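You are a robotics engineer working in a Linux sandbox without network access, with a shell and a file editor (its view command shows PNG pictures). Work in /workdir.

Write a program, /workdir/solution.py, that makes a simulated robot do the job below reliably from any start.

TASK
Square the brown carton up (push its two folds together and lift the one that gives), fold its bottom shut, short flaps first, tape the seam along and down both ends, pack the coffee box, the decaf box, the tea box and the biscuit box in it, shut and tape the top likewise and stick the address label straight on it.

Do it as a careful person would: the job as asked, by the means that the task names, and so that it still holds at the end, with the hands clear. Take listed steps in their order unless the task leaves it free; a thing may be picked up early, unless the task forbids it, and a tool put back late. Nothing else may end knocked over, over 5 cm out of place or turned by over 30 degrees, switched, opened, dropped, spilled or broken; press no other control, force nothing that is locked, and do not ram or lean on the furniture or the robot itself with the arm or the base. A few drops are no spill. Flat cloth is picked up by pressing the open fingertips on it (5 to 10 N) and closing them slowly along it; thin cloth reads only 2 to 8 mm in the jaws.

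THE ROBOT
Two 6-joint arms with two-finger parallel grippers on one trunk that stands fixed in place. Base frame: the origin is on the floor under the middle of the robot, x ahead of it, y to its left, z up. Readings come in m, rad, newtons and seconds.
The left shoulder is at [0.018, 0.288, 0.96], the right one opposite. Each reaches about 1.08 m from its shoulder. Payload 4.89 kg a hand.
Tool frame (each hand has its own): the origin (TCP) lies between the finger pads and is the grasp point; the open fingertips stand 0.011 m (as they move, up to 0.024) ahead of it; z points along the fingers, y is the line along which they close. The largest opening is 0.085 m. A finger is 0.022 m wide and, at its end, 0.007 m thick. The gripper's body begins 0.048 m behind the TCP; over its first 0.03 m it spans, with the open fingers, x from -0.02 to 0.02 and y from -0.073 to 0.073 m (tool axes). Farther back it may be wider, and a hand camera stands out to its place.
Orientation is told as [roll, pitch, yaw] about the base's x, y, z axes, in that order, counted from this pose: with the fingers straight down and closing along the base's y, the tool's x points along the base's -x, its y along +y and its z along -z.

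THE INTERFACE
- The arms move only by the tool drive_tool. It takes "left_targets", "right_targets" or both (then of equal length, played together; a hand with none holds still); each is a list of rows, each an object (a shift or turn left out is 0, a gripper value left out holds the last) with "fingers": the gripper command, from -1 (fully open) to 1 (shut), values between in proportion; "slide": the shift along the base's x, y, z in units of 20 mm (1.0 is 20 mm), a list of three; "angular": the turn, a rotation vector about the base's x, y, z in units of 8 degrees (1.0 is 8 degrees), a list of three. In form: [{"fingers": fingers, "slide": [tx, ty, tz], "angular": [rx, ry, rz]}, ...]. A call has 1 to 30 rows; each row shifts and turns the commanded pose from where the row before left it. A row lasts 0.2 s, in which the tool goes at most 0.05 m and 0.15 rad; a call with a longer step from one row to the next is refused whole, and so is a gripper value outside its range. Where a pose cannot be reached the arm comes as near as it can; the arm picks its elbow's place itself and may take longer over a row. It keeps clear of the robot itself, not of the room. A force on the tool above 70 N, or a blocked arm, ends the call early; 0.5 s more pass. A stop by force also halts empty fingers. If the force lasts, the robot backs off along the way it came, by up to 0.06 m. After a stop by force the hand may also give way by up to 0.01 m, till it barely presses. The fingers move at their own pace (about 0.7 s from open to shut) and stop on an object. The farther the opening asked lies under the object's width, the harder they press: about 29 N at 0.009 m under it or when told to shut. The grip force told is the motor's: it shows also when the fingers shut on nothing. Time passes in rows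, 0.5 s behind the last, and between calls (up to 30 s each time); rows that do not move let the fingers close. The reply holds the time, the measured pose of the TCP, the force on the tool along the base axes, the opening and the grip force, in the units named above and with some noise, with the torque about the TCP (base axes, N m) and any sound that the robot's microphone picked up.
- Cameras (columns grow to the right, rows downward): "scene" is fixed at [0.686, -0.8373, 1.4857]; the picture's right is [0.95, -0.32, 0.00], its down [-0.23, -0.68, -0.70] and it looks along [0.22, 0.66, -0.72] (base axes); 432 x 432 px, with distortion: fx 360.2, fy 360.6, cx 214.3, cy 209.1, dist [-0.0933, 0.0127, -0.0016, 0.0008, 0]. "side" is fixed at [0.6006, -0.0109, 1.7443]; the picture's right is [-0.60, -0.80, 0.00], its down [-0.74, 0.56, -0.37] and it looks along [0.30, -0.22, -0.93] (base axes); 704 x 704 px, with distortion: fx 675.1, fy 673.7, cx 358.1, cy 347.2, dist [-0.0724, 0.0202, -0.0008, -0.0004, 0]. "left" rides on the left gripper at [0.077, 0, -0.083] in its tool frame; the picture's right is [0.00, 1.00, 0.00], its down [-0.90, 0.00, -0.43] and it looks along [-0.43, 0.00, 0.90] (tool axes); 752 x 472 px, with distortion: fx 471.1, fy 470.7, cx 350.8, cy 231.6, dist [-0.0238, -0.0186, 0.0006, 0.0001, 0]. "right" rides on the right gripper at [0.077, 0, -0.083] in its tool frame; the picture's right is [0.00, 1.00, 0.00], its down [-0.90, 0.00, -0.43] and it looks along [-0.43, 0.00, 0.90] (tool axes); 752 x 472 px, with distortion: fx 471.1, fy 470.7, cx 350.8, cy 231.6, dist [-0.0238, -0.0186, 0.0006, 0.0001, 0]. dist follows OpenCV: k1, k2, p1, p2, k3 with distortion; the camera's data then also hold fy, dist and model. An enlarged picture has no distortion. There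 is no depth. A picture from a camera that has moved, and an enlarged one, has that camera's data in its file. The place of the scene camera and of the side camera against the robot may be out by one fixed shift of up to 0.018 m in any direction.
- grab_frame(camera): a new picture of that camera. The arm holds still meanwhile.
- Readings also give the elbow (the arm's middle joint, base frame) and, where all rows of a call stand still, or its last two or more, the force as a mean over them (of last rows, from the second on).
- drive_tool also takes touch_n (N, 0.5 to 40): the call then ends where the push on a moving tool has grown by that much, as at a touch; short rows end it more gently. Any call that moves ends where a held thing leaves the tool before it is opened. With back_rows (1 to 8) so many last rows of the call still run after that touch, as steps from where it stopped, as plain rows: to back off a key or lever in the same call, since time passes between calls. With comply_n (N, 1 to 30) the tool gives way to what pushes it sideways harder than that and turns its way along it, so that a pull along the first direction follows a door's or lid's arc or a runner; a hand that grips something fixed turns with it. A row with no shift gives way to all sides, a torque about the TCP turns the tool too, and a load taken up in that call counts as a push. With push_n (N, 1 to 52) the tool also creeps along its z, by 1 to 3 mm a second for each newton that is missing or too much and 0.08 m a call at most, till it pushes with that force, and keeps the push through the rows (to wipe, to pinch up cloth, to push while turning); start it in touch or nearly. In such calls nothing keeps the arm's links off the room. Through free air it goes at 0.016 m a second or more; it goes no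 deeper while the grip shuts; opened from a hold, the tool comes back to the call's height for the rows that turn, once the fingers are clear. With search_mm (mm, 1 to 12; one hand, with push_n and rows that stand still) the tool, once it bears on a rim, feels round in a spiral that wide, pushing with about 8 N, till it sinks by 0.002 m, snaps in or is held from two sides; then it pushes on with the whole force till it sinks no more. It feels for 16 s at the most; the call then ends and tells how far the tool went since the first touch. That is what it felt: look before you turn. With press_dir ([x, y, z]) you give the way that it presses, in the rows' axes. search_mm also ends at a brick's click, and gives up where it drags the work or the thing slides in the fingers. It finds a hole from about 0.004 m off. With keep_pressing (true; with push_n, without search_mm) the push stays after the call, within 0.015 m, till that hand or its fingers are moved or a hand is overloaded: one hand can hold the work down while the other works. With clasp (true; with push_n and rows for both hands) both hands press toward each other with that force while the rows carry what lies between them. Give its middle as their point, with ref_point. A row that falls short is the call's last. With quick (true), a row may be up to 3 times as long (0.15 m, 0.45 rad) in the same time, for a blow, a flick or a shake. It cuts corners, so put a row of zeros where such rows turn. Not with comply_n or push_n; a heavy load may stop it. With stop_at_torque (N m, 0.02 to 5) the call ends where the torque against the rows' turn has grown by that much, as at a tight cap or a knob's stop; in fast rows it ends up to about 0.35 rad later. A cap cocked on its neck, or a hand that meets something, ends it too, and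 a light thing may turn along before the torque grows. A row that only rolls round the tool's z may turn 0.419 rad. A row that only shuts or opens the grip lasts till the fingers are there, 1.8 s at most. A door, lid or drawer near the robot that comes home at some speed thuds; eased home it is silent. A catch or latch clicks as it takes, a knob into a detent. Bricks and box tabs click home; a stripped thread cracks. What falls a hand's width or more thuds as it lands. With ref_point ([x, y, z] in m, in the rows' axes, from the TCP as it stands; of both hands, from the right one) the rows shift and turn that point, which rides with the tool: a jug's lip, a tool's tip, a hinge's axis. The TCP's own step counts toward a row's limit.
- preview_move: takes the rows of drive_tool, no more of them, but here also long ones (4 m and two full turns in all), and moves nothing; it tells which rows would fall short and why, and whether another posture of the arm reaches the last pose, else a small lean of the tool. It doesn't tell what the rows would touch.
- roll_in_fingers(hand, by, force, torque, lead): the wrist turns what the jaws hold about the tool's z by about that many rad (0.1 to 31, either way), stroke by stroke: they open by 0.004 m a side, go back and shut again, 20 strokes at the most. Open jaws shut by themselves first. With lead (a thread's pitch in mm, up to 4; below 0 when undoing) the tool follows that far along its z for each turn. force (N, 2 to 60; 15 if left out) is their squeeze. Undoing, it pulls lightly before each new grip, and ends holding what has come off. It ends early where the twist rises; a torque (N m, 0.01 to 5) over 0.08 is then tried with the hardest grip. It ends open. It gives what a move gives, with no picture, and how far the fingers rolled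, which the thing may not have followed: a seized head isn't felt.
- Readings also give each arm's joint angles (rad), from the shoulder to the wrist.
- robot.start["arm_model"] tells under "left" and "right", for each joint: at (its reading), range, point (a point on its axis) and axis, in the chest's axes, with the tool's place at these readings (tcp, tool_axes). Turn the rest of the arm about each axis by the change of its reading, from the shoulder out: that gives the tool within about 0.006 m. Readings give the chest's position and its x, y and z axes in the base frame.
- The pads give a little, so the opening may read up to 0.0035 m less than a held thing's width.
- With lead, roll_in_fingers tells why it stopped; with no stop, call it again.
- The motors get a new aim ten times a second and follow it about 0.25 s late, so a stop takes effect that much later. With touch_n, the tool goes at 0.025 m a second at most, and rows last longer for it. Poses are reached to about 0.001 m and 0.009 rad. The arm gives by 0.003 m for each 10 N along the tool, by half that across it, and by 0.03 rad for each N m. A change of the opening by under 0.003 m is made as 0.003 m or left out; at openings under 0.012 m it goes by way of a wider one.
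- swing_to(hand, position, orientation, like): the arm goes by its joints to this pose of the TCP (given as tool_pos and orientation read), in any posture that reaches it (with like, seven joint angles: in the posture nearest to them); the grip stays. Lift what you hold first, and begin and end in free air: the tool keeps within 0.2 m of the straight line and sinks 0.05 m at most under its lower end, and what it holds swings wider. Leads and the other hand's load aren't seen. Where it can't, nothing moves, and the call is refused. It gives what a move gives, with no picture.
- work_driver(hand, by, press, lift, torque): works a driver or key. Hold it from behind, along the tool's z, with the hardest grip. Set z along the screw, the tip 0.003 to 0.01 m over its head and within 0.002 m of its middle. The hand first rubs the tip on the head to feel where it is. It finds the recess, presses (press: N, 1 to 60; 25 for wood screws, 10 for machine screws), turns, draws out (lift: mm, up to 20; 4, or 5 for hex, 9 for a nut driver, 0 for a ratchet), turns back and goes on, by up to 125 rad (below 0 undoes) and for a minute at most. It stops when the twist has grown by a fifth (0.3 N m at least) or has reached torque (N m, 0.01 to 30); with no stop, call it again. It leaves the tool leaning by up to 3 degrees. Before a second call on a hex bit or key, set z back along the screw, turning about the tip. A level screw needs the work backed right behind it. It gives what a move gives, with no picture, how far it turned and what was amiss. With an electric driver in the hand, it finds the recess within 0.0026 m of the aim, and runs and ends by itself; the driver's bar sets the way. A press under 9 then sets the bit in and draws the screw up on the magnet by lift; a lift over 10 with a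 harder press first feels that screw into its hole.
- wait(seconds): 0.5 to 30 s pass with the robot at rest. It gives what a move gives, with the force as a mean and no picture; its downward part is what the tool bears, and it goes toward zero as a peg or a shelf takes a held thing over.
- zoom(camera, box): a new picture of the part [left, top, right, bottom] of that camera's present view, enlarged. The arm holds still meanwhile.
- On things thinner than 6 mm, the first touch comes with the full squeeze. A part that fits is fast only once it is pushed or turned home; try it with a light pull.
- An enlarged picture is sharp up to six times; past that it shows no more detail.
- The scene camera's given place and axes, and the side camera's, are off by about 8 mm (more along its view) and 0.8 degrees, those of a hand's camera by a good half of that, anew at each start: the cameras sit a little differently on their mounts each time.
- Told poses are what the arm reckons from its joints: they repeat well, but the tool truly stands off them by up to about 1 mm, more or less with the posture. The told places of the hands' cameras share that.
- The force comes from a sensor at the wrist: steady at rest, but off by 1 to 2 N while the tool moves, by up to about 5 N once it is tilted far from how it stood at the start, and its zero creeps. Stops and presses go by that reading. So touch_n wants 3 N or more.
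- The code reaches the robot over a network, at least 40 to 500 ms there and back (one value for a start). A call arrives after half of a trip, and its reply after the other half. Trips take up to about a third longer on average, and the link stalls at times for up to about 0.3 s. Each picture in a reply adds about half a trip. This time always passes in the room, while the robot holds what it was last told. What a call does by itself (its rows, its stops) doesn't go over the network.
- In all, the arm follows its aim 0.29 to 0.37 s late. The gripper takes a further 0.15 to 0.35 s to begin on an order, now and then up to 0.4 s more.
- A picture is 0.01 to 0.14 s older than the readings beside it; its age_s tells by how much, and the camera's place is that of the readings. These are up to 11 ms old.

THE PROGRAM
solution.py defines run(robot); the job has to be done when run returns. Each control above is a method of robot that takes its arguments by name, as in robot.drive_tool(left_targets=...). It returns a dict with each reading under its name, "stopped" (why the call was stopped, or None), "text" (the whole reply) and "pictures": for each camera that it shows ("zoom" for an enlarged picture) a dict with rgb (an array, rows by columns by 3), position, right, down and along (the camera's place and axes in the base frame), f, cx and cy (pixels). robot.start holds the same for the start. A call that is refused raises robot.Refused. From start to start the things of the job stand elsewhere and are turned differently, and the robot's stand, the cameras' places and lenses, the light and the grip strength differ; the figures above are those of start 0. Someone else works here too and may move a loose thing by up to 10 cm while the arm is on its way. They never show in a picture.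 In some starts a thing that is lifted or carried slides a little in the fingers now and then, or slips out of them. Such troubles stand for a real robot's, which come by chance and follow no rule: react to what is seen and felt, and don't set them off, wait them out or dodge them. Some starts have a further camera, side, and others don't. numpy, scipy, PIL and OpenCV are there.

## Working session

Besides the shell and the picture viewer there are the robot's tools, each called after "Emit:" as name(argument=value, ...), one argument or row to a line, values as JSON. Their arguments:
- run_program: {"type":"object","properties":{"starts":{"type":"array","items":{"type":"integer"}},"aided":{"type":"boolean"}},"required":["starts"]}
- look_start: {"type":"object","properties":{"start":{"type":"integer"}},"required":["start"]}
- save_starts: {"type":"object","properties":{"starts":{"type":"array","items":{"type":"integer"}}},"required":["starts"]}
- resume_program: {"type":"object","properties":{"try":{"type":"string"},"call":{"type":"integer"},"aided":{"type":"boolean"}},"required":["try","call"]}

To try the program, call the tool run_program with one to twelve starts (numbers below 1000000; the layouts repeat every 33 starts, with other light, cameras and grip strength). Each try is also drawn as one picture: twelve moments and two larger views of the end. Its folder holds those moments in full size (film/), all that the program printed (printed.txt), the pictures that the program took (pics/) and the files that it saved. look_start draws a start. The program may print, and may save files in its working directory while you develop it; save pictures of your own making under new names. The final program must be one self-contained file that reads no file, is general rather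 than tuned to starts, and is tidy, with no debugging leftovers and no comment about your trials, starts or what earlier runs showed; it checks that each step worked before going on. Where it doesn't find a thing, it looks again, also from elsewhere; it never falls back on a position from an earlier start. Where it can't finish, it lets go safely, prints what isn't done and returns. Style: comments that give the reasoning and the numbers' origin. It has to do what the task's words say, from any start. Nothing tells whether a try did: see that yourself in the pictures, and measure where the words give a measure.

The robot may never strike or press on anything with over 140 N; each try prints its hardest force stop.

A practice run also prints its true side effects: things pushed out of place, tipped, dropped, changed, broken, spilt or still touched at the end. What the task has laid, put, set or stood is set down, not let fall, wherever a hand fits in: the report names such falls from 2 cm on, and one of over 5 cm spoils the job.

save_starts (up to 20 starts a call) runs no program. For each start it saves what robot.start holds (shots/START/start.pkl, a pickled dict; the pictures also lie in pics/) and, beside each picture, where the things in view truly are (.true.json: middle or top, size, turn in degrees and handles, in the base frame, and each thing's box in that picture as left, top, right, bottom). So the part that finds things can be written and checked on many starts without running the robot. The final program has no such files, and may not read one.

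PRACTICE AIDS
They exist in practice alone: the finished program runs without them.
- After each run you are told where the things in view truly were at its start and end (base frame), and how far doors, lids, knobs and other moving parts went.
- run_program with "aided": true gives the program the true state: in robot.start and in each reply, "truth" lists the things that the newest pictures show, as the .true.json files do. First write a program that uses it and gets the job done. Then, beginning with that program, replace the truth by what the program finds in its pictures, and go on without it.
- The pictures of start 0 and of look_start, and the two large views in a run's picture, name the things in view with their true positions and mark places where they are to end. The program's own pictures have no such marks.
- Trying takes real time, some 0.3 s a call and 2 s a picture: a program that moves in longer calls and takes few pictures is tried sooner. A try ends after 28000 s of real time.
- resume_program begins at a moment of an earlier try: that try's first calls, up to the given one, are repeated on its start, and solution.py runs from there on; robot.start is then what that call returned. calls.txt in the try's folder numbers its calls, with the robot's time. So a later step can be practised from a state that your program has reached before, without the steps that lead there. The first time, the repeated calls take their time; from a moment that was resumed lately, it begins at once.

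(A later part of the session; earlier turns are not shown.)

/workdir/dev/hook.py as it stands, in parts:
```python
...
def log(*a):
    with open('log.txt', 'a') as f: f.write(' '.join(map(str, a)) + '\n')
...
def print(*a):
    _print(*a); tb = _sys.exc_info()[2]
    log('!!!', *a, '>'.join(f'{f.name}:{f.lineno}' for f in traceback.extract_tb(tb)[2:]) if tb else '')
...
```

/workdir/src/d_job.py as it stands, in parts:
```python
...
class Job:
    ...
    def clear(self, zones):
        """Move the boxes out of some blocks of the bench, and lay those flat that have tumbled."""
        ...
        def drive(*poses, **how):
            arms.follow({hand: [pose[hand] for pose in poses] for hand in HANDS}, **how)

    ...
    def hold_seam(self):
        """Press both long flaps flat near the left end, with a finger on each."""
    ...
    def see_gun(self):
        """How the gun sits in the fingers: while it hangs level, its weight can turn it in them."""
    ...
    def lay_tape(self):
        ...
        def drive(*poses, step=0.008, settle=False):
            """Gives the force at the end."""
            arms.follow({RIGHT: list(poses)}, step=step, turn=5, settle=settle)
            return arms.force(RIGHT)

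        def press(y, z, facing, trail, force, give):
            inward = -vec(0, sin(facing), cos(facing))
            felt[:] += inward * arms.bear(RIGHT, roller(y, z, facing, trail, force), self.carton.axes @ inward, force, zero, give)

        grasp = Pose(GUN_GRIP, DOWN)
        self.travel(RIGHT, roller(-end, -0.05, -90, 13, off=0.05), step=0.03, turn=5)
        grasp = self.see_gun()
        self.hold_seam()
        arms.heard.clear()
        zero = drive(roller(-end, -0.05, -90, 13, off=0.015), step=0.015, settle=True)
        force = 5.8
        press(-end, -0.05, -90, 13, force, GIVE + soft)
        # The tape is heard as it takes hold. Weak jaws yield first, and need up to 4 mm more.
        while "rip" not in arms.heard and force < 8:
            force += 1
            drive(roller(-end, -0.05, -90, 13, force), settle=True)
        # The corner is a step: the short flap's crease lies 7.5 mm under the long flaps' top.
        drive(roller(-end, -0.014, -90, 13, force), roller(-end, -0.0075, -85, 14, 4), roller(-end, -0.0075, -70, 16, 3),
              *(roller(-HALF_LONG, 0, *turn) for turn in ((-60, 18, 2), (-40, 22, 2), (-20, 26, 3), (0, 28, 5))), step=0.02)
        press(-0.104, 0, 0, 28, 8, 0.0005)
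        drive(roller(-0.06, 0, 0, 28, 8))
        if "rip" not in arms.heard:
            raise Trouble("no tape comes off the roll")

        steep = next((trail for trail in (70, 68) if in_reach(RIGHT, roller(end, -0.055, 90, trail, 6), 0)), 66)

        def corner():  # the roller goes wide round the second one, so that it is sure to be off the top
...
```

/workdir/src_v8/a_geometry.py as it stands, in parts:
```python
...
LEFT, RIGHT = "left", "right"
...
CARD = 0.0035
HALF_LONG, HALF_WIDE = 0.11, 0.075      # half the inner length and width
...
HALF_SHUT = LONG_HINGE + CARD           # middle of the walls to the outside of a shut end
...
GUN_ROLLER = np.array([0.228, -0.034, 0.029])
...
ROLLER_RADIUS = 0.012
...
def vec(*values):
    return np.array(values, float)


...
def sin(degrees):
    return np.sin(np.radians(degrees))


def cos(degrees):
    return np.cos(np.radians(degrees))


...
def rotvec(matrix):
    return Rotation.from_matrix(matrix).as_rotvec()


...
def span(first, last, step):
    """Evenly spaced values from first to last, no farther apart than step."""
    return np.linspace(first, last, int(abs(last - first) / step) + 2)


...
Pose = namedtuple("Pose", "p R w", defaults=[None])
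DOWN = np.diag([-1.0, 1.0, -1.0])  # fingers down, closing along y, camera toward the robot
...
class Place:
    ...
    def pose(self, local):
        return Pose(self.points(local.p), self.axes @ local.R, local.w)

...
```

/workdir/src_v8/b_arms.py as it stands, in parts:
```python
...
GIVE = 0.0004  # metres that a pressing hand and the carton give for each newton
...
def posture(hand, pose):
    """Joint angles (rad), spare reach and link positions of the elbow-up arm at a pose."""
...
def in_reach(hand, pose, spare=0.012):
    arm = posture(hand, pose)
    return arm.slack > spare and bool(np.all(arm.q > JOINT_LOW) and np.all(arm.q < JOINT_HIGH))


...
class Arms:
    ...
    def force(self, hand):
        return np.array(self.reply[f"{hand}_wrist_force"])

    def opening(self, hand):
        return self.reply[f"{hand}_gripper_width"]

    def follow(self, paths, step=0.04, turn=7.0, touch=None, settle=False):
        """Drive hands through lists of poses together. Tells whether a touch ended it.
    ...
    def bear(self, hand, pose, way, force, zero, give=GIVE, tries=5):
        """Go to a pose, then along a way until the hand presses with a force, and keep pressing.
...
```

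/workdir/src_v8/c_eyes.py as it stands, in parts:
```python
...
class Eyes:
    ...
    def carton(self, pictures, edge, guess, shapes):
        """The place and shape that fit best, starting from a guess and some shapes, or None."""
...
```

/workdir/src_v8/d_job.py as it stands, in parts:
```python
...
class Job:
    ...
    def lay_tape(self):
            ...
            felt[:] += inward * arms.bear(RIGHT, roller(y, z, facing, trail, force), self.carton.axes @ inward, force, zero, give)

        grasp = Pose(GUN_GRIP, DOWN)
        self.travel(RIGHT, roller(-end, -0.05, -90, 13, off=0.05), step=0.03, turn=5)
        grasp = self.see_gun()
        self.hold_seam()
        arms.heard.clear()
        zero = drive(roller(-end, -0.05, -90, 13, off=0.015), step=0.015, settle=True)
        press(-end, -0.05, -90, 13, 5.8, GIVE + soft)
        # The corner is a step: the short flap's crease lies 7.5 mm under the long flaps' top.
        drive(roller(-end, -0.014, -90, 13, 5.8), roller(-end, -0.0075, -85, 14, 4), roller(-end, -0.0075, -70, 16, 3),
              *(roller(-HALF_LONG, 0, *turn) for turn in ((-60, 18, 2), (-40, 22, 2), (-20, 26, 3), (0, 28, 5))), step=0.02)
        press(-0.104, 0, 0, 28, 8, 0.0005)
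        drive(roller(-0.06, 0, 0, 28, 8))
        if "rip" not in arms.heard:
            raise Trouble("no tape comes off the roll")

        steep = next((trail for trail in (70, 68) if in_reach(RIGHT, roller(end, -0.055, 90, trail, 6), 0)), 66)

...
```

```bash
cd /workdir && cp src_v8/d_job.py src/d_job.py && cat > dev/x_wall.py <<'E'
def experiment(job, spy):
    self = job; arms = job.arms
    top, end = self.shape.middle + HALF_SHUT, HALF_LONG + CARD
    grasp = self.see_gun(); log('grasp', grasp.p, np.degrees(rotvec(grasp.R @ DOWN)))
    self.hold_seam()
    def roller(y, z, facing, trail, off=0.0):
        normal = vec(0, sin(facing), cos(facing))
        nose, side = vec(0, -sin(trail), -cos(trail)), vec(0, -cos(trail), sin(trail))
        gun = np.c_[nose, side, np.cross(nose, side)]
        lever = gun @ (GUN_ROLLER - grasp.p)
        centre = vec(0, y, top + z) + normal * (ROLLER_RADIUS + off)
        return self.carton.pose(Pose(centre - lever, gun @ grasp.R, 0.0))
    def read(pose):
        arms.follow({RIGHT: [pose]}, step=0.008, turn=5)
        arms.follow({RIGHT: [pose] * 8})
        A = self.carton.axes.T
        return A @ arms.force(RIGHT), A @ np.array(arms.reply['right_ft_torque'])
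    for z, trail in ((-0.05, 13), (-0.05, 20), (-0.05, 8), (-0.04, 13), (-0.03, 13), (-0.03, 22), (-0.02, 13)):
        p = roller(-end, z, -90, trail, 0.015)
        log('XX case', z, trail, 'q6', posture(RIGHT, p).q[5], in_reach(RIGHT, p))
        if not in_reach(RIGHT, p, 0): continue
        F0, T0 = read(p); arms.heard.clear()
        for depth in (0.003, 0.006, 0.009, 0.012):
            F, T = read(roller(-end, z, -90, trail, -depth))
            log('XX  depth', depth, 'F', (F - F0).round(1), 'T', (T - T0).round(2), 'L', round(1000 * (T - T0)[0] / (F - F0)[1]), 'w', arms.opening(RIGHT), arms.heard); arms.heard.clear()
        arms.follow({RIGHT: [roller(-end, z, -90, trail, 0.075), p]}, step=0.02)
        log('XX  off', arms.heard)
E
python3 dev/build.py dev --pic 064_start404 115 --exp dev/x_wall.py
```

```text
resume /workdir/runs/064_start404 call 115
```

Emit:
resume_program(
  try="064_start404",
  call=115,
  aided=true,
)

```text
start 404: the program ran to its end; ended at 471 s after 73 calls; force stops 0; side effects: parcel back bottom is still touched; parcel front bottom is still touched; parcel gun is still touched; picture: runs/065_start404/film.png
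truly, at the start (base frame, m): brown carton middle [0.756, -0.195, 0.742], turned -94.0 degrees; coffee box middle [0.895, 0.176, 0.761], turned -3.0 degrees; brown carton inside top [0.712, -0.192, 0.818], turned -94.0 degrees; decaf box middle [0.759, 0.237, 0.761], turned -168.0 degrees; tea box middle [0.777, -0.013, 0.76], turned 119.0 degrees; biscuit box middle [0.665, 0.154, 0.759], turned -88.0 degrees; address label middle [0.921, -0.01, 0.815], turned -105.0 degrees; brown carton back bottom flap middle [0.658, -0.339, 0.751], turned to 0.0 degrees (shut 90.0, open 0.0); brown carton back wall middle [0.747, -0.344, 0.751], turned to 178.0 degrees (shut 90.0, open 0.0); brown carton front bottom flap middle [0.668, -0.189, 0.742], turned to 0.0 degrees (shut 90.0, open 0.0); brown carton left bottom flap middle [0.674, -0.154, 0.748], turned to 0.0 degrees (shut 90.0, open 0.0); brown carton back top flap middle [0.835, -0.35, 0.751], turned to 0.0 degrees (shut 90.0, open 0.0); brown carton left wall middle [0.759, -0.16, 0.748], turned to 2.0 degrees (shut 90.0, open 0.0); brown carton front top flap middle [0.845, -0.2, 0.742], turned to 0.0 degrees (shut 90.0, open 0.0); brown carton left top flap middle [0.843, -0.165, 0.748], turned to 0.0 degrees (shut 90.0, open 0.0); red tape gun middle [0.779, -0.645, 0.769], turned 24.0 degrees
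truly, at the end (base frame, m): brown carton middle [0.611, -0.192, 0.867], turned -68.0 degrees; coffee box middle [0.895, 0.176, 0.761], turned -3.0 degrees; brown carton inside top [0.682, -0.163, 0.912], turned -68.0 degrees; decaf box middle [0.759, 0.237, 0.761], turned -168.0 degrees; tea box middle [0.773, 0.101, 0.76], turned -180.0 degrees; biscuit box middle [0.665, 0.154, 0.759], turned -88.0 degrees; address label middle [0.921, -0.01, 0.815], turned -105.0 degrees; brown carton left bottom flap middle [0.653, -0.096, 0.913], turned to 90.0 degrees (shut 90.0, open 0.0); brown carton left wall middle [0.64, -0.061, 0.866], turned to 88.6 degrees (shut 90.0, open 0.0); red tape gun middle [0.744, -0.312, 1.042], turned -41.0 degrees; brown carton front bottom flap middle [0.646, -0.177, 0.917], turned to 90.3 degrees (shut 90.0, open 0.0); brown carton back bottom flap middle [0.719, -0.151, 0.917], turned to 90.3 degrees (shut 90.0, open 0.0); brown carton back wall middle [0.754, -0.137, 0.867], turned to 91.4 degrees (shut 90.0, open 0.0); brown carton left top flap middle [0.64, -0.061, 0.781], turned to 0.0 degrees (shut 90.0, open 0.0); brown carton right bottom flap middle [0.711, -0.232, 0.914], turned to 90.0 degrees (shut 90.0, open 0.0); brown carton front top flap middle [0.611, -0.193, 0.778], turned to -0.0 degrees (shut 90.0, open 0.0)
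truly, parts that move: brown carton back bottom flap turns from 90 (shut) to 0 (open) degrees: 0 at the start, -0.1 to 90.3 on the way, 90.3 at the end; brown carton back wall turns from 90 (shut) to 0 (open) degrees: 178 at the start, 61.6 to 178 on the way, 91.4 at the end; brown carton front bottom flap turns from 90 (shut) to 0 (open) degrees: 0 at the start, 0 to 90.3 on the way, 90.3 at the end; brown carton left bottom flap turns from 90 (shut) to 0 (open) degrees: 0 at the start, 0 to 126.4 on the way, 90 at the end; brown carton back top flap turns from 90 (shut) to 0 (open) degrees: 0 at the start, 0 to 7.2 on the way, 1.2 at the end; brown carton left wall turns from 90 (shut) to 0 (open) degrees: 2 at the start, 2 to 118.4 on the way, 88.6 at the end; brown carton front top flap turns from 90 (shut) to 0 (open) degrees: 0 at the start, 0 to 1.4 on the way, -0 at the end; brown carton left top flap turns from 90 (shut) to 0 (open) degrees: 0 at the start, 0 to 0 on the way, 0 at the end
```

```bash
cd /workdir && grep -E "^XX|grasp|Trace|Error" runs/065_start404/log.txt | cut -c1-160
```

```text
   gun_grasp True (array([ 2.625, -0.25 ,  1.5  ]), 0.8075430393218994)
grasp [0.05  0.    0.032] [ 0.  -1.5  0. ]
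XX case -0.05 13 q6 2.8973669322992848 True
XX  depth 0.003 F [-0.1 -1.6  0. ] T [-0.33 -0.02 -0.05] L 209 w 0.022 set()
XX  depth 0.006 F [-0.6 -3.4 -0.2] T [-0.53 -0.03  0.01] L 156 w 0.022 set()
XX  depth 0.009 F [-0.6 -4.1 -0.5] T [-0.63  0.03  0.01] L 156 w 0.0224 set()
XX  depth 0.012 F [-0.6 -5.4  1.4] T [-0.68  0.   -0.12] L 126 w 0.0224 set()
XX  off set()
XX case -0.05 20 q6 2.7774613218135267 True
XX  depth 0.003 F [-1.  -4.9  1.3] T [-0.6   0.02 -0.09] L 123 w 0.022 set()
XX  depth 0.006 F [ 0.4 -6.   0.8] T [-0.71 -0.16 -0.08] L 119 w 0.0224 set()
XX  depth 0.009 F [-0.4 -6.2  0.5] T [-0.76 -0.17 -0.14] L 123 w 0.0228 set()
XX  depth 0.012 F [-0.3 -6.7  0.2] T [-0.77 -0.14 -0.09] L 115 w 0.0232 set()
XX  off set()
XX case -0.05 8 q6 2.9830769951246197 False
XX case -0.04 13 q6 2.8973669322992848 True
XX  depth 0.003 F [-0.1 -2.7  0.9] T [-0.3   0.1   0.16] L 111 w 0.022 set()
XX  depth 0.006 F [ 0.  -3.5 -0.2] T [-0.51  0.01  0.07] L 148 w 0.022 set()
XX  depth 0.009 F [ 0.5 -4.5  0.9] T [-0.66  0.02  0.08] L 146 w 0.0224 set()
XX  depth 0.012 F [ 0.2 -4.7  0.1] T [-0.74 -0.02  0.01] L 158 w 0.0224 {'rip', 'heard'}
XX  off {'snap', 'heard'}
XX case -0.03 13 q6 2.8973669322992848 True
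XX  depth 0.003 F [-0.1 -2.4  0.7] T [-0.36  0.08  0.04] L 146 w 0.022 set()
XX  depth 0.006 F [-0.5 -3.2  0.9] T [-0.54  0.09 -0.02] L 166 w 0.022 set()
XX  depth 0.009 F [-0.6 -4.3  1. ] T [-0.64  0.07  0.03] L 148 w 0.0224 set()
XX  depth 0.012 F [-0.  -5.2  1. ] T [-0.74  0.04  0.04] L 143 w 0.0224 {'rip', 'heard'}
XX  off {'snap', 'heard'}
XX case -0.03 22 q6 2.7432092012852825 True
XX  depth 0.003 F [-0.3 -3.5  0.9] T [-0.4  -0.02  0.03] L 113 w 0.022 set()
XX  depth 0.006 F [-0.6 -4.3  1. ] T [-0.57 -0.04 -0.05] L 133 w 0.022 set()
XX  depth 0.009 F [-0.4 -4.9  1.2] T [-0.72 -0.02 -0.16] L 146 w 0.0224 set()
XX  depth 0.012 F [-0.1 -5.6  1. ] T [-0.77 -0.13 -0.12] L 139 w 0.0224 set()
XX  off set()
XX case -0.02 13 q6 2.8973669322992848 True
XX  depth 0.003 F [-0.2 -2.5 -0.7] T [-0.28 -0.15  0.09] L 109 w 0.022 set()
XX  depth 0.006 F [-0.3 -3.7  0.5] T [-0.48  0.01  0.08] L 128 w 0.022 set()
XX  depth 0.009 F [ 0.3 -4.2  0.2] T [-0.62 -0.07  0.02] L 147 w 0.022 set()
XX  depth 0.012 F [-0.2 -4.7 -0.7] T [-0.73 -0.21 -0.04] L 157 w 0.0224 {'rip', 'heard'}
XX  off {'snap', 'heard'}
```

```bash
cd /workdir && python3 - <<'E'
p='src/d_job.py'; s=open(p).read()
old='''        press(-end, -0.05, -90, 13, 5.8, GIVE + soft)
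        # The corner is a step: the short flap's crease lies 7.5 mm under the long flaps' top.
        drive(roller(-end, -0.014, -90, 13, 5.8), roller(-end, -0.0075, -85, 14, 4),'''
new='''        force, gripped = 5.8, arms.opening(RIGHT)
        press(-end, -0.05, -90, 13, force, GIVE + soft)
        # The tape is heard as it takes hold. In weak jaws the gun turns until its plate bears on the
        # carton's edge instead, so the roller then creeps up, with the jaws just beginning to yield.
        for z in span(-0.045, -0.03, 0.005):
            if "rip" not in arms.heard:
                force += 1 if arms.opening(RIGHT) < gripped + 0.0006 else -1
                drive(roller(-end, z, -90, 13, force), settle=True)
        # The corner is a step: the short flap's crease lies 7.5 mm under the long flaps' top.
        drive(roller(-end, -0.014, -90, 13, force), roller(-end, -0.0075, -85, 14, 4),'''
assert s.count(old)==1
open(p,'w').write(s.replace(old,new))
E
grep -n -A4 "^def span" src/*.py; grep -n -A28 "def taped" src/c_eyes.py
python3 dev/build.py dev --last 2 && echo built
```

```text
src/a_geometry.py:84:def span(first, last, step):
src/a_geometry.py-85-    """Evenly spaced values from first to last, no farther apart than step."""
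src/a_geometry.py-86-    return np.linspace(first, last, int(abs(last - first) / step) + 2)
src/a_geometry.py-87-
src/a_geometry.py-88-
409:    def taped(self, pictures, place, top):
410-        """Whether tape lies along the seam and down both ends, given a picture of each end.
411-
412-        Tape is redder than card by a tenth, or less blue where the red is overexposed. So the
413-        middle 24 mm of the strip's 48 are compared with the card on both sides of it.
414-        """
415-        across = np.r_[span(-0.012, 0.012, 0.002), span(-0.06, -0.04, 0.002), span(0.04, 0.06, 0.002)]
416-        middle = np.abs(across) < 0.02
417-        for picture in pictures:
418-            side = SIDE[picture.hand]
419-            stations = ([(side * y, top) for y in span(0, HALF_LONG - 0.012, 0.01)]
420-                        + [(side * (HALF_LONG + CARD), top - drop) for drop in (0.018, 0.026, 0.034)])
421-            grid = place.points([[(x, y, z) for x in across] for y, z in stations])
422-            red, green, blue = np.log(picture.sample(picture.rgb, grid) + 8.0).transpose(2, 0, 1)
423-            contrast = np.max([shade[:, middle].mean(axis=1) - shade[:, ~middle].mean(axis=1)
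424-                               for shade in (red - green, (red - blue) / 3)], axis=0)
425-            self.last = contrast
426-            if contrast.min() < 0.035:
427-                return False
428-        return True
429-
430-    def label(self, picture, guess, parts):
431-        """Where the label is, near a guess and given its parts in the guess's axes, or None."""
432-        values, _, agreement = self.fit([picture], [picture.evidence("label")],
433-                                        lambda values: [guess.shifted(*values).points(part) for part in parts],
434-                                        (0, 0, 0), (0.006, 0.006, 4))
435-        self.last = agreement
436-        return guess.shifted(*values) if agreement > 0.5 else None
built
```

Emit:
run_program(
  starts=[404,214,230,107],
  aided=true,
)

```text
start 404: the program ran to its end; ended at 456 s after 161 calls; force stops 0; side effects: none; picture: runs/066_start404/film.png
truly, at the start (base frame, m): brown carton middle [0.756, -0.195, 0.742], turned -94.0 degrees; coffee box middle [0.895, 0.176, 0.761], turned -3.0 degrees; brown carton inside top [0.712, -0.192, 0.818], turned -94.0 degrees; decaf box middle [0.759, 0.237, 0.761], turned -168.0 degrees; tea box middle [0.777, -0.013, 0.76], turned 119.0 degrees; biscuit box middle [0.665, 0.154, 0.759], turned -88.0 degrees; address label middle [0.921, -0.01, 0.815], turned -105.0 degrees; brown carton back bottom flap middle [0.658, -0.339, 0.751], turned to 0.0 degrees (shut 90.0, open 0.0); brown carton back wall middle [0.747, -0.344, 0.751], turned to 178.0 degrees (shut 90.0, open 0.0); brown carton front bottom flap middle [0.668, -0.189, 0.742], turned to 0.0 degrees (shut 90.0, open 0.0); brown carton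 left bottom flap middle [0.674, -0.154, 0.748], turned to 0.0 degrees (shut 90.0, open 0.0); brown carton back top flap middle [0.835, -0.35, 0.751], turned to 0.0 degrees (shut 90.0, open 0.0); brown carton left wall middle [0.759, -0.16, 0.748], turned to 2.0 degrees (shut 90.0, open 0.0); brown carton front top flap middle [0.845, -0.2, 0.742], turned to 0.0 degrees (shut 90.0, open 0.0); brown carton left top flap middle [0.843, -0.165, 0.748], turned to 0.0 degrees (shut 90.0, open 0.0); red tape gun middle [0.779, -0.645, 0.769], turned 24.0 degrees
truly, at the end (base frame, m): brown carton middle [0.606, -0.193, 0.866], turned -69.0 degrees; coffee box middle [0.895, 0.176, 0.761], turned -3.0 degrees; brown carton inside top [0.678, -0.165, 0.911], turned -69.0 degrees; decaf box middle [0.759, 0.237, 0.761], turned -168.0 degrees; tea box middle [0.774, 0.101, 0.76], turned 180.0 degrees; biscuit box middle [0.665, 0.154, 0.759], turned -88.0 degrees; address label middle [0.921, -0.01, 0.815], turned -105.0 degrees; brown carton front bottom flap middle [0.642, -0.179, 0.917], turned to 90.3 degrees (shut 90.0, open 0.0); brown carton right bottom flap middle [0.706, -0.235, 0.913], turned to 90.0 degrees (shut 90.0, open 0.0); brown carton right wall middle [0.719, -0.271, 0.866], turned to 88.6 degrees (shut 90.0, open 0.0); brown carton back bottom flap middle [0.715, -0.154, 0.917], turned to 90.3 degrees (shut 90.0, open 0.0); brown carton left bottom flap middle [0.651, -0.098, 0.913], turned to 90.0 degrees (shut 90.0, open 0.0)
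truly, parts that move: brown carton back bottom flap turns from 90 (shut) to 0 (open) degrees: 0 at the start, -0.4 to 90.3 on the way, 90.3 at the end; brown carton back wall turns from 90 (shut) to 0 (open) degrees: 178 at the start, 83.1 to 178 on the way, 91.4 at the end; brown carton front bottom flap turns from 90 (shut) to 0 (open) degrees: 0 at the start, 0 to 90.3 on the way, 90.3 at the end; brown carton left bottom flap turns from 90 (shut) to 0 (open) degrees: 0 at the start, 0 to 125.2 on the way, 90 at the end; brown carton back top flap turns from 90 (shut) to 0 (open) degrees: 0 at the start, -0.1 to 2.6 on the way, 2 at the end; brown carton left wall turns from 90 (shut) to 0 (open) degrees: 2 at the start, 2 to 96.9 on the way, 88.6 at the end; brown carton front top flap turns from 90 (shut) to 0 (open) degrees: 0 at the start, 0 to 1.1 on the way, -0 at the end; brown carton left top flap turns from 90 (shut) to 0 (open) degrees: 0 at the start, 0 to 0 on the way, 0 at the end
All steps are done.

start 214: the program ran to its end; ended at 725 s after 276 calls; force stops 0; side effects: none; picture: runs/066_start214/film.png
truly, at the start (base frame, m): brown carton middle [0.746, -0.196, 0.742], turned -99.0 degrees; coffee box middle [0.632, 0.109, 0.761], turned -110.0 degrees; brown carton inside top [0.702, -0.188, 0.818], turned -99.0 degrees; decaf box middle [0.643, 0.306, 0.761], turned -108.0 degrees; tea box middle [0.75, 0.053, 0.76], turned 34.0 degrees; biscuit box middle [0.781, 0.265, 0.759], turned -97.0 degrees; address label middle [0.895, 0.098, 0.815], turned -117.0 degrees; brown carton back bottom flap middle [0.634, -0.329, 0.751], turned to 0.0 degrees (shut 90.0, open 0.0); brown carton front bottom flap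 middle [0.659, -0.181, 0.742], turned to 0.0 degrees (shut 90.0, open 0.0); brown carton left bottom flap middle [0.668, -0.147, 0.748], turned to 0.0 degrees (shut 90.0, open 0.0); brown carton back wall middle [0.722, -0.344, 0.751], turned to 178.0 degrees (shut 90.0, open 0.0); brown carton left wall middle [0.752, -0.161, 0.748], turned to 2.0 degrees (shut 90.0, open 0.0); brown carton back top flap middle [0.81, -0.358, 0.751], turned to 0.0 degrees (shut 90.0, open 0.0); brown carton front top flap middle [0.834, -0.21, 0.742], turned to 0.0 degrees (shut 90.0, open 0.0); brown carton left top flap middle [0.836, -0.175, 0.748], turned to 0.0 degrees (shut 90.0, open 0.0); label feeder middle [0.897, 0.096, 0.777], turned -117.0 degrees
truly, at the end (base frame, m): brown carton middle [0.56, -0.212, 0.866], turned -69.0 degrees; coffee box middle [0.632, 0.109, 0.761], turned -110.0 degrees; brown carton inside top [0.632, -0.185, 0.911], turned -69.0 degrees; decaf box middle [0.643, 0.306, 0.761], turned -108.0 degrees; tea box middle [0.75, 0.053, 0.76], turned 34.0 degrees; biscuit box middle [0.781, 0.265, 0.759], turned -97.0 degrees; address label middle [0.895, 0.098, 0.815], turned -117.0 degrees; brown carton right bottom flap middle [0.659, -0.255, 0.913], turned to 89.9 degrees (shut 90.0, open 0.0); brown carton front bottom flap middle [0.596, -0.199, 0.917], turned to 90.2 degrees (shut 90.0, open 0.0); brown carton right wall middle [0.672, -0.291, 0.866], turned to 88.9 degrees (shut 90.0, open 0.0); brown carton back bottom flap middle [0.669, -0.174, 0.917], turned to 90.2 degrees (shut 90.0, open 0.0); brown carton left bottom flap middle [0.606, -0.118, 0.913], turned to 89.9 degrees (shut 90.0, open 0.0); brown carton front top flap middle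 [0.56, -0.213, 0.778], turned to -0.6 degrees (shut 90.0, open 0.0); brown carton right top flap middle [0.672, -0.291, 0.782], turned to -0.0 degrees (shut 90.0, open 0.0); brown carton back wall middle [0.705, -0.161, 0.866], turned to 91.1 degrees (shut 90.0, open 0.0)
truly, parts that move: brown carton back bottom flap turns from 90 (shut) to 0 (open) degrees: 0 at the start, -0.6 to 90.3 on the way, 90.2 at the end; brown carton front bottom flap turns from 90 (shut) to 0 (open) degrees: 0 at the start, -0.3 to 90.3 on the way, 90.2 at the end; brown carton left bottom flap turns from 90 (shut) to 0 (open) degrees: 0 at the start, 0 to 123.8 on the way, 89.9 at the end; brown carton back wall turns from 90 (shut) to 0 (open) degrees: 178 at the start, 74 to 178 on the way, 91.1 at the end; brown carton left wall turns from 90 (shut) to 0 (open) degrees: 2 at the start, 2 to 106 on the way, 88.9 at the end; brown carton back top flap turns from 90 (shut) to 0 (open) degrees: 0 at the start, 0 to 6.4 on the way, 2 at the end; brown carton front top flap turns from 90 (shut) to 0 (open) degrees: 0 at the start, -0.6 to 1.1 on the way, -0.6 at the end; brown carton left top flap turns from 90 (shut) to 0 (open) degrees: 0 at the start, 0 to 0 on the way, 0 at the end
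All steps are done.

start 230: the program ran to its end; ended at 483 s after 171 calls; force stops 0; side effects: none; picture: runs/066_start230/film.png
truly, at the start (base frame, m): brown carton middle [0.724, -0.234, 0.742], turned -79.0 degrees; coffee box middle [0.917, 0.078, 0.761], turned -87.0 degrees; brown carton inside top [0.68, -0.243, 0.818], turned -79.0 degrees; decaf box middle [0.731, 0.104, 0.761], turned 114.0 degrees; tea box middle [0.904, -0.082, 0.76], turned 56.0 degrees; biscuit box middle [0.732, -0.044, 0.759], turned 60.0 degrees; address label middle [1.036, -0.045, 0.815], turned -111.0 degrees; brown carton back bottom flap middle [0.666, -0.399, 0.751], turned to 0.0 degrees (shut 90.0, open 0.0); brown carton front bottom flap middle [0.636, -0.252, 0.742], turned to 0.0 degrees (shut 90.0, open 0.0); brown carton left bottom flap middle [0.633, -0.217, 0.748], turned to 0.0 degrees (shut 90.0, open 0.0); brown carton back wall middle [0.753, -0.381, 0.751], turned to 178.0 degrees (shut 90.0, open 0.0); brown carton left wall middle [0.717, -0.2, 0.748], turned to 2.0 degrees (shut 90.0, open 0.0); brown carton back top flap middle [0.84, -0.364, 0.751], turned to 0.0 degrees (shut 90.0, open 0.0)
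truly, at the end (base frame, m): brown carton middle [0.664, -0.156, 0.866], turned -67.0 degrees; coffee box middle [0.917, 0.078, 0.761], turned -87.0 degrees; brown carton inside top [0.735, -0.125, 0.911], turned -67.0 degrees; decaf box middle [0.739, 0.152, 0.761], turned 180.0 degrees; tea box middle [0.904, -0.082, 0.76], turned 56.0 degrees; biscuit box middle [0.692, -0.672, 0.759], turned 0.0 degrees; address label middle [1.036, -0.045, 0.815], turned -111.0 degrees; brown carton front bottom flap middle [0.699, -0.141, 0.917], turned to 90.3 degrees (shut 90.0, open 0.0); brown carton right bottom flap middle [0.765, -0.194, 0.913], turned to 90.0 degrees (shut 90.0, open 0.0)
truly, parts that move: brown carton back bottom flap turns from 90 (shut) to 0 (open) degrees: 0 at the start, -0.8 to 90.3 on the way, 90.3 at the end; brown carton front bottom flap turns from 90 (shut) to 0 (open) degrees: 0 at the start, 0 to 90.3 on the way, 90.3 at the end; brown carton left bottom flap turns from 90 (shut) to 0 (open) degrees: 0 at the start, 0 to 129.5 on the way, 90 at the end; brown carton back wall turns from 90 (shut) to 0 (open) degrees: 178 at the start, 82.3 to 178 on the way, 91.1 at the end; brown carton left wall turns from 90 (shut) to 0 (open) degrees: 2 at the start, 2 to 97.7 on the way, 88.9 at the end; brown carton back top flap turns from 90 (shut) to 0 (open) degrees: 0 at the start, 0 to 2.9 on the way, 1.9 at the end; brown carton left top flap turns from 90 (shut) to 0 (open) degrees: 0 at the start, 0 to 0 on the way, 0 at the end; brown carton front top flap turns from 90 (shut) to 0 (open) degrees: 0 at the start, -0.7 to 1.3 on the way, -0.7 at the end
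All steps are done.

start 107: the program ran to its end; ended at 442 s after 160 calls; force stops 0; side effects: none; picture: runs/066_start107/film.png
truly, at the start (base frame, m): brown carton middle [0.756, -0.195, 0.742], turned -94.0 degrees; coffee box middle [0.895, 0.176, 0.761], turned -3.0 degrees; brown carton inside top [0.712, -0.192, 0.818], turned -94.0 degrees; decaf box middle [0.759, 0.237, 0.761], turned -168.0 degrees; tea box middle [0.777, -0.013, 0.76], turned 119.0 degrees; biscuit box middle [0.665, 0.154, 0.759], turned -88.0 degrees; address label middle [0.921, -0.01, 0.815], turned -105.0 degrees; brown carton back bottom flap middle [0.658, -0.339, 0.751], turned to 0.0 degrees (shut 90.0, open 0.0); brown carton front bottom flap middle [0.668, -0.189, 0.742], turned to 0.0 degrees (shut 90.0, open 0.0); brown carton left bottom flap middle [0.674, -0.154, 0.748], turned to 0.0 degrees (shut 90.0, open 0.0); brown carton right bottom flap middle [0.66, -0.374, 0.744], turned to -0.0 degrees (shut 90.0, open 0.0); brown carton back wall middle [0.747, -0.344, 0.751], turned to 178.0 degrees (shut 90.0, open 0.0); brown carton left wall middle [0.759, -0.16, 0.748], turned to 2.0 degrees (shut 90.0, open 0.0); brown carton right wall middle [0.744, -0.38, 0.744], turned to 2.0 degrees (shut 90.0, open 0.0); brown carton back top flap middle [0.835, -0.35, 0.751], turned to 0.0 degrees (shut 90.0, open 0.0); brown carton left top flap middle [0.843, -0.165, 0.748], turned to 0.0 degrees (shut 90.0, open 0.0)
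truly, at the end (base frame, m): brown carton middle [0.617, -0.2, 0.866], turned -68.0 degrees; coffee box middle [0.895, 0.176, 0.761], turned -3.0 degrees; brown carton inside top [0.689, -0.172, 0.911], turned -68.0 degrees; decaf box middle [0.759, 0.237, 0.761], turned -168.0 degrees; tea box middle [0.779, 0.09, 0.76], turned -90.0 degrees; biscuit box middle [0.665, 0.154, 0.759], turned -88.0 degrees; address label middle [0.921, -0.01, 0.815], turned -105.0 degrees; brown carton front bottom flap middle [0.653, -0.186, 0.917], turned to 90.3 degrees (shut 90.0, open 0.0); brown carton right bottom flap middle [0.717, -0.242, 0.913], turned to 90.0 degrees (shut 90.0, open 0.0); brown carton right wall middle [0.731, -0.277, 0.866], turned to 89.0 degrees (shut 90.0, open 0.0); brown carton back bottom flap middle [0.726, -0.16, 0.917], turned to 90.3 degrees (shut 90.0, open 0.0); brown carton left bottom flap middle [0.661, -0.105, 0.913], turned to 90.0 degrees (shut 90.0, open 0.0)
truly, parts that move: brown carton back bottom flap turns from 90 (shut) to 0 (open) degrees: 0 at the start, -0.5 to 90.3 on the way, 90.3 at the end; brown carton front bottom flap turns from 90 (shut) to 0 (open) degrees: 0 at the start, -0.1 to 90.3 on the way, 90.3 at the end; brown carton left bottom flap turns from 90 (shut) to 0 (open) degrees: 0 at the start, 0 to 126.6 on the way, 90 at the end; brown carton right bottom flap turns from 90 (shut) to 0 (open) degrees: -0 at the start, -0 to 126.5 on the way, 90 at the end; brown carton back wall turns from 90 (shut) to 0 (open) degrees: 178 at the start, 82.5 to 178 on the way, 91 at the end; brown carton left wall turns from 90 (shut) to 0 (open) degrees: 2 at the start, 2 to 97.5 on the way, 89 at the end; brown carton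 right wall turns from 90 (shut) to 0 (open) degrees: 2 at the start, 2 to 97.5 on the way, 89 at the end; brown carton back top flap turns from 90 (shut) to 0 (open) degrees: 0 at the start, 0 to 2.2 on the way, 1.6 at the end
All steps are done.
```

```bash
cd /workdir && cat > dev/wall.py <<'E'
import sys,glob,re
for f in sorted(sum((glob.glob(f'runs/{a}*/log.txt') for a in sys.argv[1:]),[])):
    print('==',f)
    on=0
    for l in open(f):
        if 'hold_seam' in l: on=1; continue
        if on and 'seal>lay_tape' in l: on=0
        if on and re.search('lay_tape>drive|press>bear',l): print('  ',re.sub(r'L\[.*?(?=R\[)','',l.strip())[:130])
        if re.search(r'taped |!!!|lost',l): print(l.strip()[:200])
E
python3 dev/wall.py 066
```

```text
== runs/066_start107/log.txt
   [124] t345 lay_tape>drive:1786 R[735 -300 1052]e[-1 1 1]F[-1 -1 -6]w22.1T[17 -19 14]
   [125] t347 press>bear:352 R[727 -280 1052]e[-0 -0 1]F[-0 -4 -5]w22.1T[-39 -35 9]
   [126] t348 press>bear:352 R[725 -278 1053]e[-1 -1 1]F[0 -6 -4]w22.4T[-48 -40 -5]
   [127] t350 lay_tape>drive:1786 R[725 -276 1057]e[-0 -1 1]F[0 -5 -6]w22.4T[-51 -44 5] >> heard: rip
   [128] t352 lay_tape>drive:1786 R[705 -224 1105]e[-0 1 2]F[-0 -2 -1]w22.1T[-12 -36 17] >> heard: rip, rip
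   [129] t354 press>bear:352 R[702 -218 1104]e[-1 0 2]F[0 -2 2]w22.1T[-42 -46 20]
   [130] t356 lay_tape>drive:1786 R[685 -178 1104]e[-1 -0 2]F[-1 -2 2]w22.1T[-30 -41 9] >> heard: rip
taped True [0.23 0.24 0.24 0.25 0.25 0.25 0.25 0.25 0.25 0.24 0.24 0.19 0.18 0.18]
!!! All steps are done.
== runs/066_start214/log.txt
   [111] t318 lay_tape>drive:1786 R[672 -315 1054]e[-0 0 1]F[2 -0 -7]w21.9T[26 -6 22]
   [112] t320 press>bear:352 R[664 -294 1054]e[-0 -0 1]F[2 -3 -6]w21.9T[-25 -18 19]
   [113] t321 press>bear:352 R[663 -292 1054]e[-0 -1 1]F[3 -4 -6]w22.5T[-41 -18 5]
   [114] t323 press>bear:352 R[662 -289 1054]e[0 -2 2]F[3 -5 -6]w22.5T[-46 -23 0]
   [115] t324 press>bear:352 R[661 -288 1055]e[-0 -2 2]F[3 -5 -6]w22.8T[-48 -25 -7]
   [116] t326 press>bear:352 R[661 -286 1055]e[0 -2 2]F[3 -5 -6]w22.8T[-47 -28 -9]
   [117] t328 lay_tape>drive:1786 R[661 -287 1059]e[-0 -1 1]F[3 -3 -8]w22.8T[-20 -26 -3]
   [118] t329 lay_tape>drive:1786 R[661 -288 1062]e[-0 -0 1]F[3 -2 -7]w22.8T[-20 -24 11]
   [119] t331 lay_tape>drive:1786 R[662 -289 1067]e[0 -1 1]F[3 -2 -7]w22.5T[-16 -21 13]
   [120] t332 lay_tape>drive:1786 R[662 -290 1070]e[-0 -1 1]F[2 -2 -8]w22.5T[-11 -29 1]
   [121] t334 lay_tape>drive:1786 R[663 -291 1074]e[-0 0 1]F[3 -2 -7]w22.5T[-18 -23 4]
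   [122] t336 lay_tape>drive:1786 R[640 -232 1106]e[-1 -0 2]F[2 -0 -3]w21.9T[2 -6 16] >> heard: rip
   [123] t338 press>bear:352 R[638 -225 1106]e[-0 0 3]F[2 -0 1]w21.9T[-23 -21 17]
   [124] t340 lay_tape>drive:1786 R[622 -184 1106]e[-1 0 2]F[1 -0 -1]w21.9T[-6 -20 12] >> heard: rip
taped False [0.24 0.24 0.25 0.25 0.25 0.26 0.26 0.26 0.26 0.26 0.26 0.18 0.07 0.  ]
   [174] t469 lay_tape>drive:1786 R[674 -315 1053]e[-1 -0 -0]F[2 -0 -7]w21.9T[28 -10 23]
   [175] t471 press>bear:352 R[666 -294 1052]e[-2 -1 -0]F[2 -2 -6]w21.9T[-20 -22 9]
   [176] t473 press>bear:352 R[665 -291 1053]e[-1 -2 1]F[3 -4 -6]w22.5T[-38 -25 -4]
   [177] t475 press>bear:352 R[664 -288 1053]e[-1 -1 1]F[3 -5 -6]w22.8T[-44 -29 -9]
   [178] t476 press>bear:352 R[664 -287 1053]e[-1 -2 1]F[3 -5 -6]w22.8T[-46 -27 -4]
   [179] t478 press>bear:352 R[663 -286 1053]e[-1 -2 1]F[3 -5 -5]w22.8T[-48 -27 -4]
   [180] t479 lay_tape>drive:1786 R[663 -286 1057]e[-1 -1 -0]F[4 -3 -8]w22.8T[-25 -34 -2]
   [181] t481 lay_tape>drive:1786 R[664 -287 1061]e[-1 -1 -1]F[3 -2 -8]w22.8T[-15 -30 5]
   [182] t482 lay_tape>drive:1786 R[665 -288 1065]e[-1 -0 -0]F[2 -2 -7]w22.8T[-19 -19 1]
   [183] t484 lay_tape>drive:1786 R[665 -289 1068]e[-1 -0 -0]F[2 -2 -7]w22.8T[-14 -24 4]
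   [184] t486 lay_tape>drive:1786 R[665 -290 1072]e[-1 -0 -0]F[2 -2 -8]w22.5T[-10 -28 8]
   [185] t488 lay_tape>drive:1786 R[644 -232 1105]e[-1 -1 1]F[2 -1 -2]w21.9T[-14 -20 19] >> heard: rip
   [186] t490 press>bear:352 R[641 -225 1105]e[-1 0 2]F[2 -0 2]w21.9T[-33 -22 11]
   [187] t492 lay_tape>drive:1786 R[625 -184 1105]e[-2 0 2]F[2 -0 -0]w22.5T[-20 -25 12] >> heard: rip
taped False [ 0.24  0.25  0.25  0.25  0.26  0.26  0.26  0.26  0.26  0.26  0.26  0.18 -0.01 -0.01]
   [236] t618 lay_tape>drive:1786 R[675 -313 1053]e[-1 0 -0]F[2 0 -7]w21.9T[28 -10 12]
   [237] t620 press>bear:352 R[667 -293 1053]e[-0 -1 -0]F[3 -2 -6]w21.9T[-26 -16 11] >> heard: rip
   [238] t622 press>bear:352 R[666 -290 1053]e[-0 -2 -0]F[3 -4 -5]w22.5T[-34 -31 -4]
   [239] t623 press>bear:352 R[666 -289 1054]e[-0 -2 0]F[3 -5 -5]w22.5T[-41 -32 -1]
   [240] t626 lay_tape>drive:1786 R[645 -234 1106]e[-1 0 1]F[2 -1 -2]w21.9T[-10 -18 18] >> heard: rip
   [241] t627 press>bear:352 R[643 -227 1105]e[-1 1 1]F[3 -1 1]w22.5T[-25 -34 22]
   [242] t629 lay_tape>drive:1786 R[628 -186 1105]e[-1 0 1]F[2 -1 0]w22.5T[-24 -33 22] >> heard: rip
taped True [0.24 0.25 0.25 0.25 0.26 0.26 0.25 0.25 0.25 0.25 0.25 0.17 0.18 0.17]
!!! All steps are done.
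== runs/066_start230/log.txt
   [131] t377 lay_tape>drive:1786 R[780 -250 1056]e[-1 -0 1]F[-2 -2 0]w22.1T[-4 48 7]
   [132] t379 press>bear:352 R[772 -230 1056]e[-0 -1 0]F[-2 -5 0]w22.4T[-65 28 0]
   [133] t380 press>bear:352 R[771 -228 1056]e[-0 -2 1]F[-1 -7 1]w22.4T[-71 24 -9]
   [134] t382 lay_tape>drive:1786 R[770 -227 1061]e[-0 -2 1]F[-1 -5 -1]w22.4T[-74 18 -6] >> heard: rip
   [135] t384 lay_tape>drive:1786 R[748 -174 1108]e[-0 0 1]F[-3 -2 2]w22.1T[-16 47 4] >> heard: rip
   [136] t386 press>bear:352 R[745 -168 1108]e[-1 0 2]F[-3 -2 6]w22.1T[-33 41 5] >> heard: rip
   [137] t388 press>bear:352 R[745 -168 1108]e[-1 -0 3]F[-3 -1 9]w22.1T[-26 43 8]
   [138] t390 lay_tape>drive:1786 R[728 -128 1106]e[-0 -1 2]F[-2 -2 7]w22.1T[-43 27 7] >> heard: rip
taped True [0.23 0.23 0.24 0.24 0.24 0.24 0.24 0.24 0.24 0.23 0.23 0.18 0.16 0.16]
!!! All steps are done.
== runs/066_start404/log.txt
   [122] t350 lay_tape>drive:1786 R[722 -290 1054]e[-1 0 1]F[0 -3 -3]w22.0T[12 35 40]
   [123] t352 press>bear:352 R[714 -271 1054]e[-1 -1 0]F[2 -6 -2]w22.0T[-48 21 40]
   [124] t354 press>bear:352 R[712 -269 1054]e[-1 -2 1]F[2 -8 -2]w22.4T[-54 23 27]
   [125] t356 lay_tape>drive:1786 R[712 -267 1059]e[-1 -1 0]F[2 -7 -4]w22.4T[-57 11 27] >> heard: rip
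   [126] t358 lay_tape>drive:1786 R[691 -215 1106]e[-2 -0 1]F[1 -3 2]w22.0T[-20 17 46] >> heard: rip
   [127] t360 press>bear:352 R[689 -209 1106]e[-1 -1 2]F[1 -4 4]w22.4T[-35 4 46]
   [128] t362 press>bear:352 R[689 -208 1105]e[-1 -0 2]F[1 -3 6]w22.4T[-39 8 50]
   [129] t364 lay_tape>drive:1786 R[673 -168 1105]e[-1 -1 2]F[1 -4 4]w22.4T[-40 13 46] >> heard: rip
taped True [0.22 0.22 0.23 0.22 0.22 0.22 0.22 0.23 0.22 0.23 0.22 0.19 0.18 0.19]
!!! All steps are done.
```

```bash
cd /workdir && python3 - <<'E'
p='src/d_job.py'; s=open(p).read()
a=s.index("        force, gripped = 5.8"); b=s.index("        # The corner is a step")
s=s[:a]+'''        force = 5.8
        press(-end, -0.05, -90, 13, force, GIVE + soft, tries=3)
        # The tape is heard as it takes hold. In weak jaws the gun turns until its plate bears on the
        # carton's edge instead. Each 5 mm higher, the plate has 1 mm more room for the roller to take up.
        for z in (-0.045, -0.04, -0.035, -0.03):
            if "rip" not in arms.heard:
                force += 1
                drive(roller(-end, z, -90, 13, force), settle=True)
'''+s[b:]
old='''        def press(y, z, facing, trail, force, give):
            inward = -vec(0, sin(facing), cos(facing))
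            felt[:] += inward * arms.bear(RIGHT, roller(y, z, facing, trail, force), self.carton.axes @ inward, force, zero, give)
'''
new='''        def press(y, z, facing, trail, force, give, tries=5):
            pose, inward = roller(y, z, facing, trail, force), -vec(0, sin(facing), cos(facing))
            felt[:] += inward * arms.bear(RIGHT, pose, self.carton.axes @ inward, force, zero, give, tries)
'''
assert s.count(old)==1
open(p,'w').write(s.replace(old,new))
E
diff src_v8/d_job.py src/d_job.py; python3 dev/build.py dev && echo built
```

```text
886,888c886,888
<         def press(y, z, facing, trail, force, give):
<             inward = -vec(0, sin(facing), cos(facing))
<             felt[:] += inward * arms.bear(RIGHT, roller(y, z, facing, trail, force), self.carton.axes @ inward, force, zero, give)
---
>         def press(y, z, facing, trail, force, give, tries=5):
>             pose, inward = roller(y, z, facing, trail, force), -vec(0, sin(facing), cos(facing))
>             felt[:] += inward * arms.bear(RIGHT, pose, self.carton.axes @ inward, force, zero, give, tries)
896c896,903
<         press(-end, -0.05, -90, 13, 5.8, GIVE + soft)
---
>         force = 5.8
>         press(-end, -0.05, -90, 13, force, GIVE + soft, tries=3)
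>         # The tape is heard as it takes hold. In weak jaws the gun turns until its plate bears on the
>         # carton's edge instead. Each 5 mm higher, the plate has 1 mm more room for the roller to take up.
>         for z in (-0.045, -0.04, -0.035, -0.03):
>             if "rip" not in arms.heard:
>                 force += 1
>                 drive(roller(-end, z, -90, 13, force), settle=True)
898c905
<         drive(roller(-end, -0.014, -90, 13, 5.8), roller(-end, -0.0075, -85, 14, 4), roller(-end, -0.0075, -70, 16, 3),
---
>         drive(roller(-end, -0.014, -90, 13, force), roller(-end, -0.0075, -85, 14, 4), roller(-end, -0.0075, -70, 16, 3),
built
```

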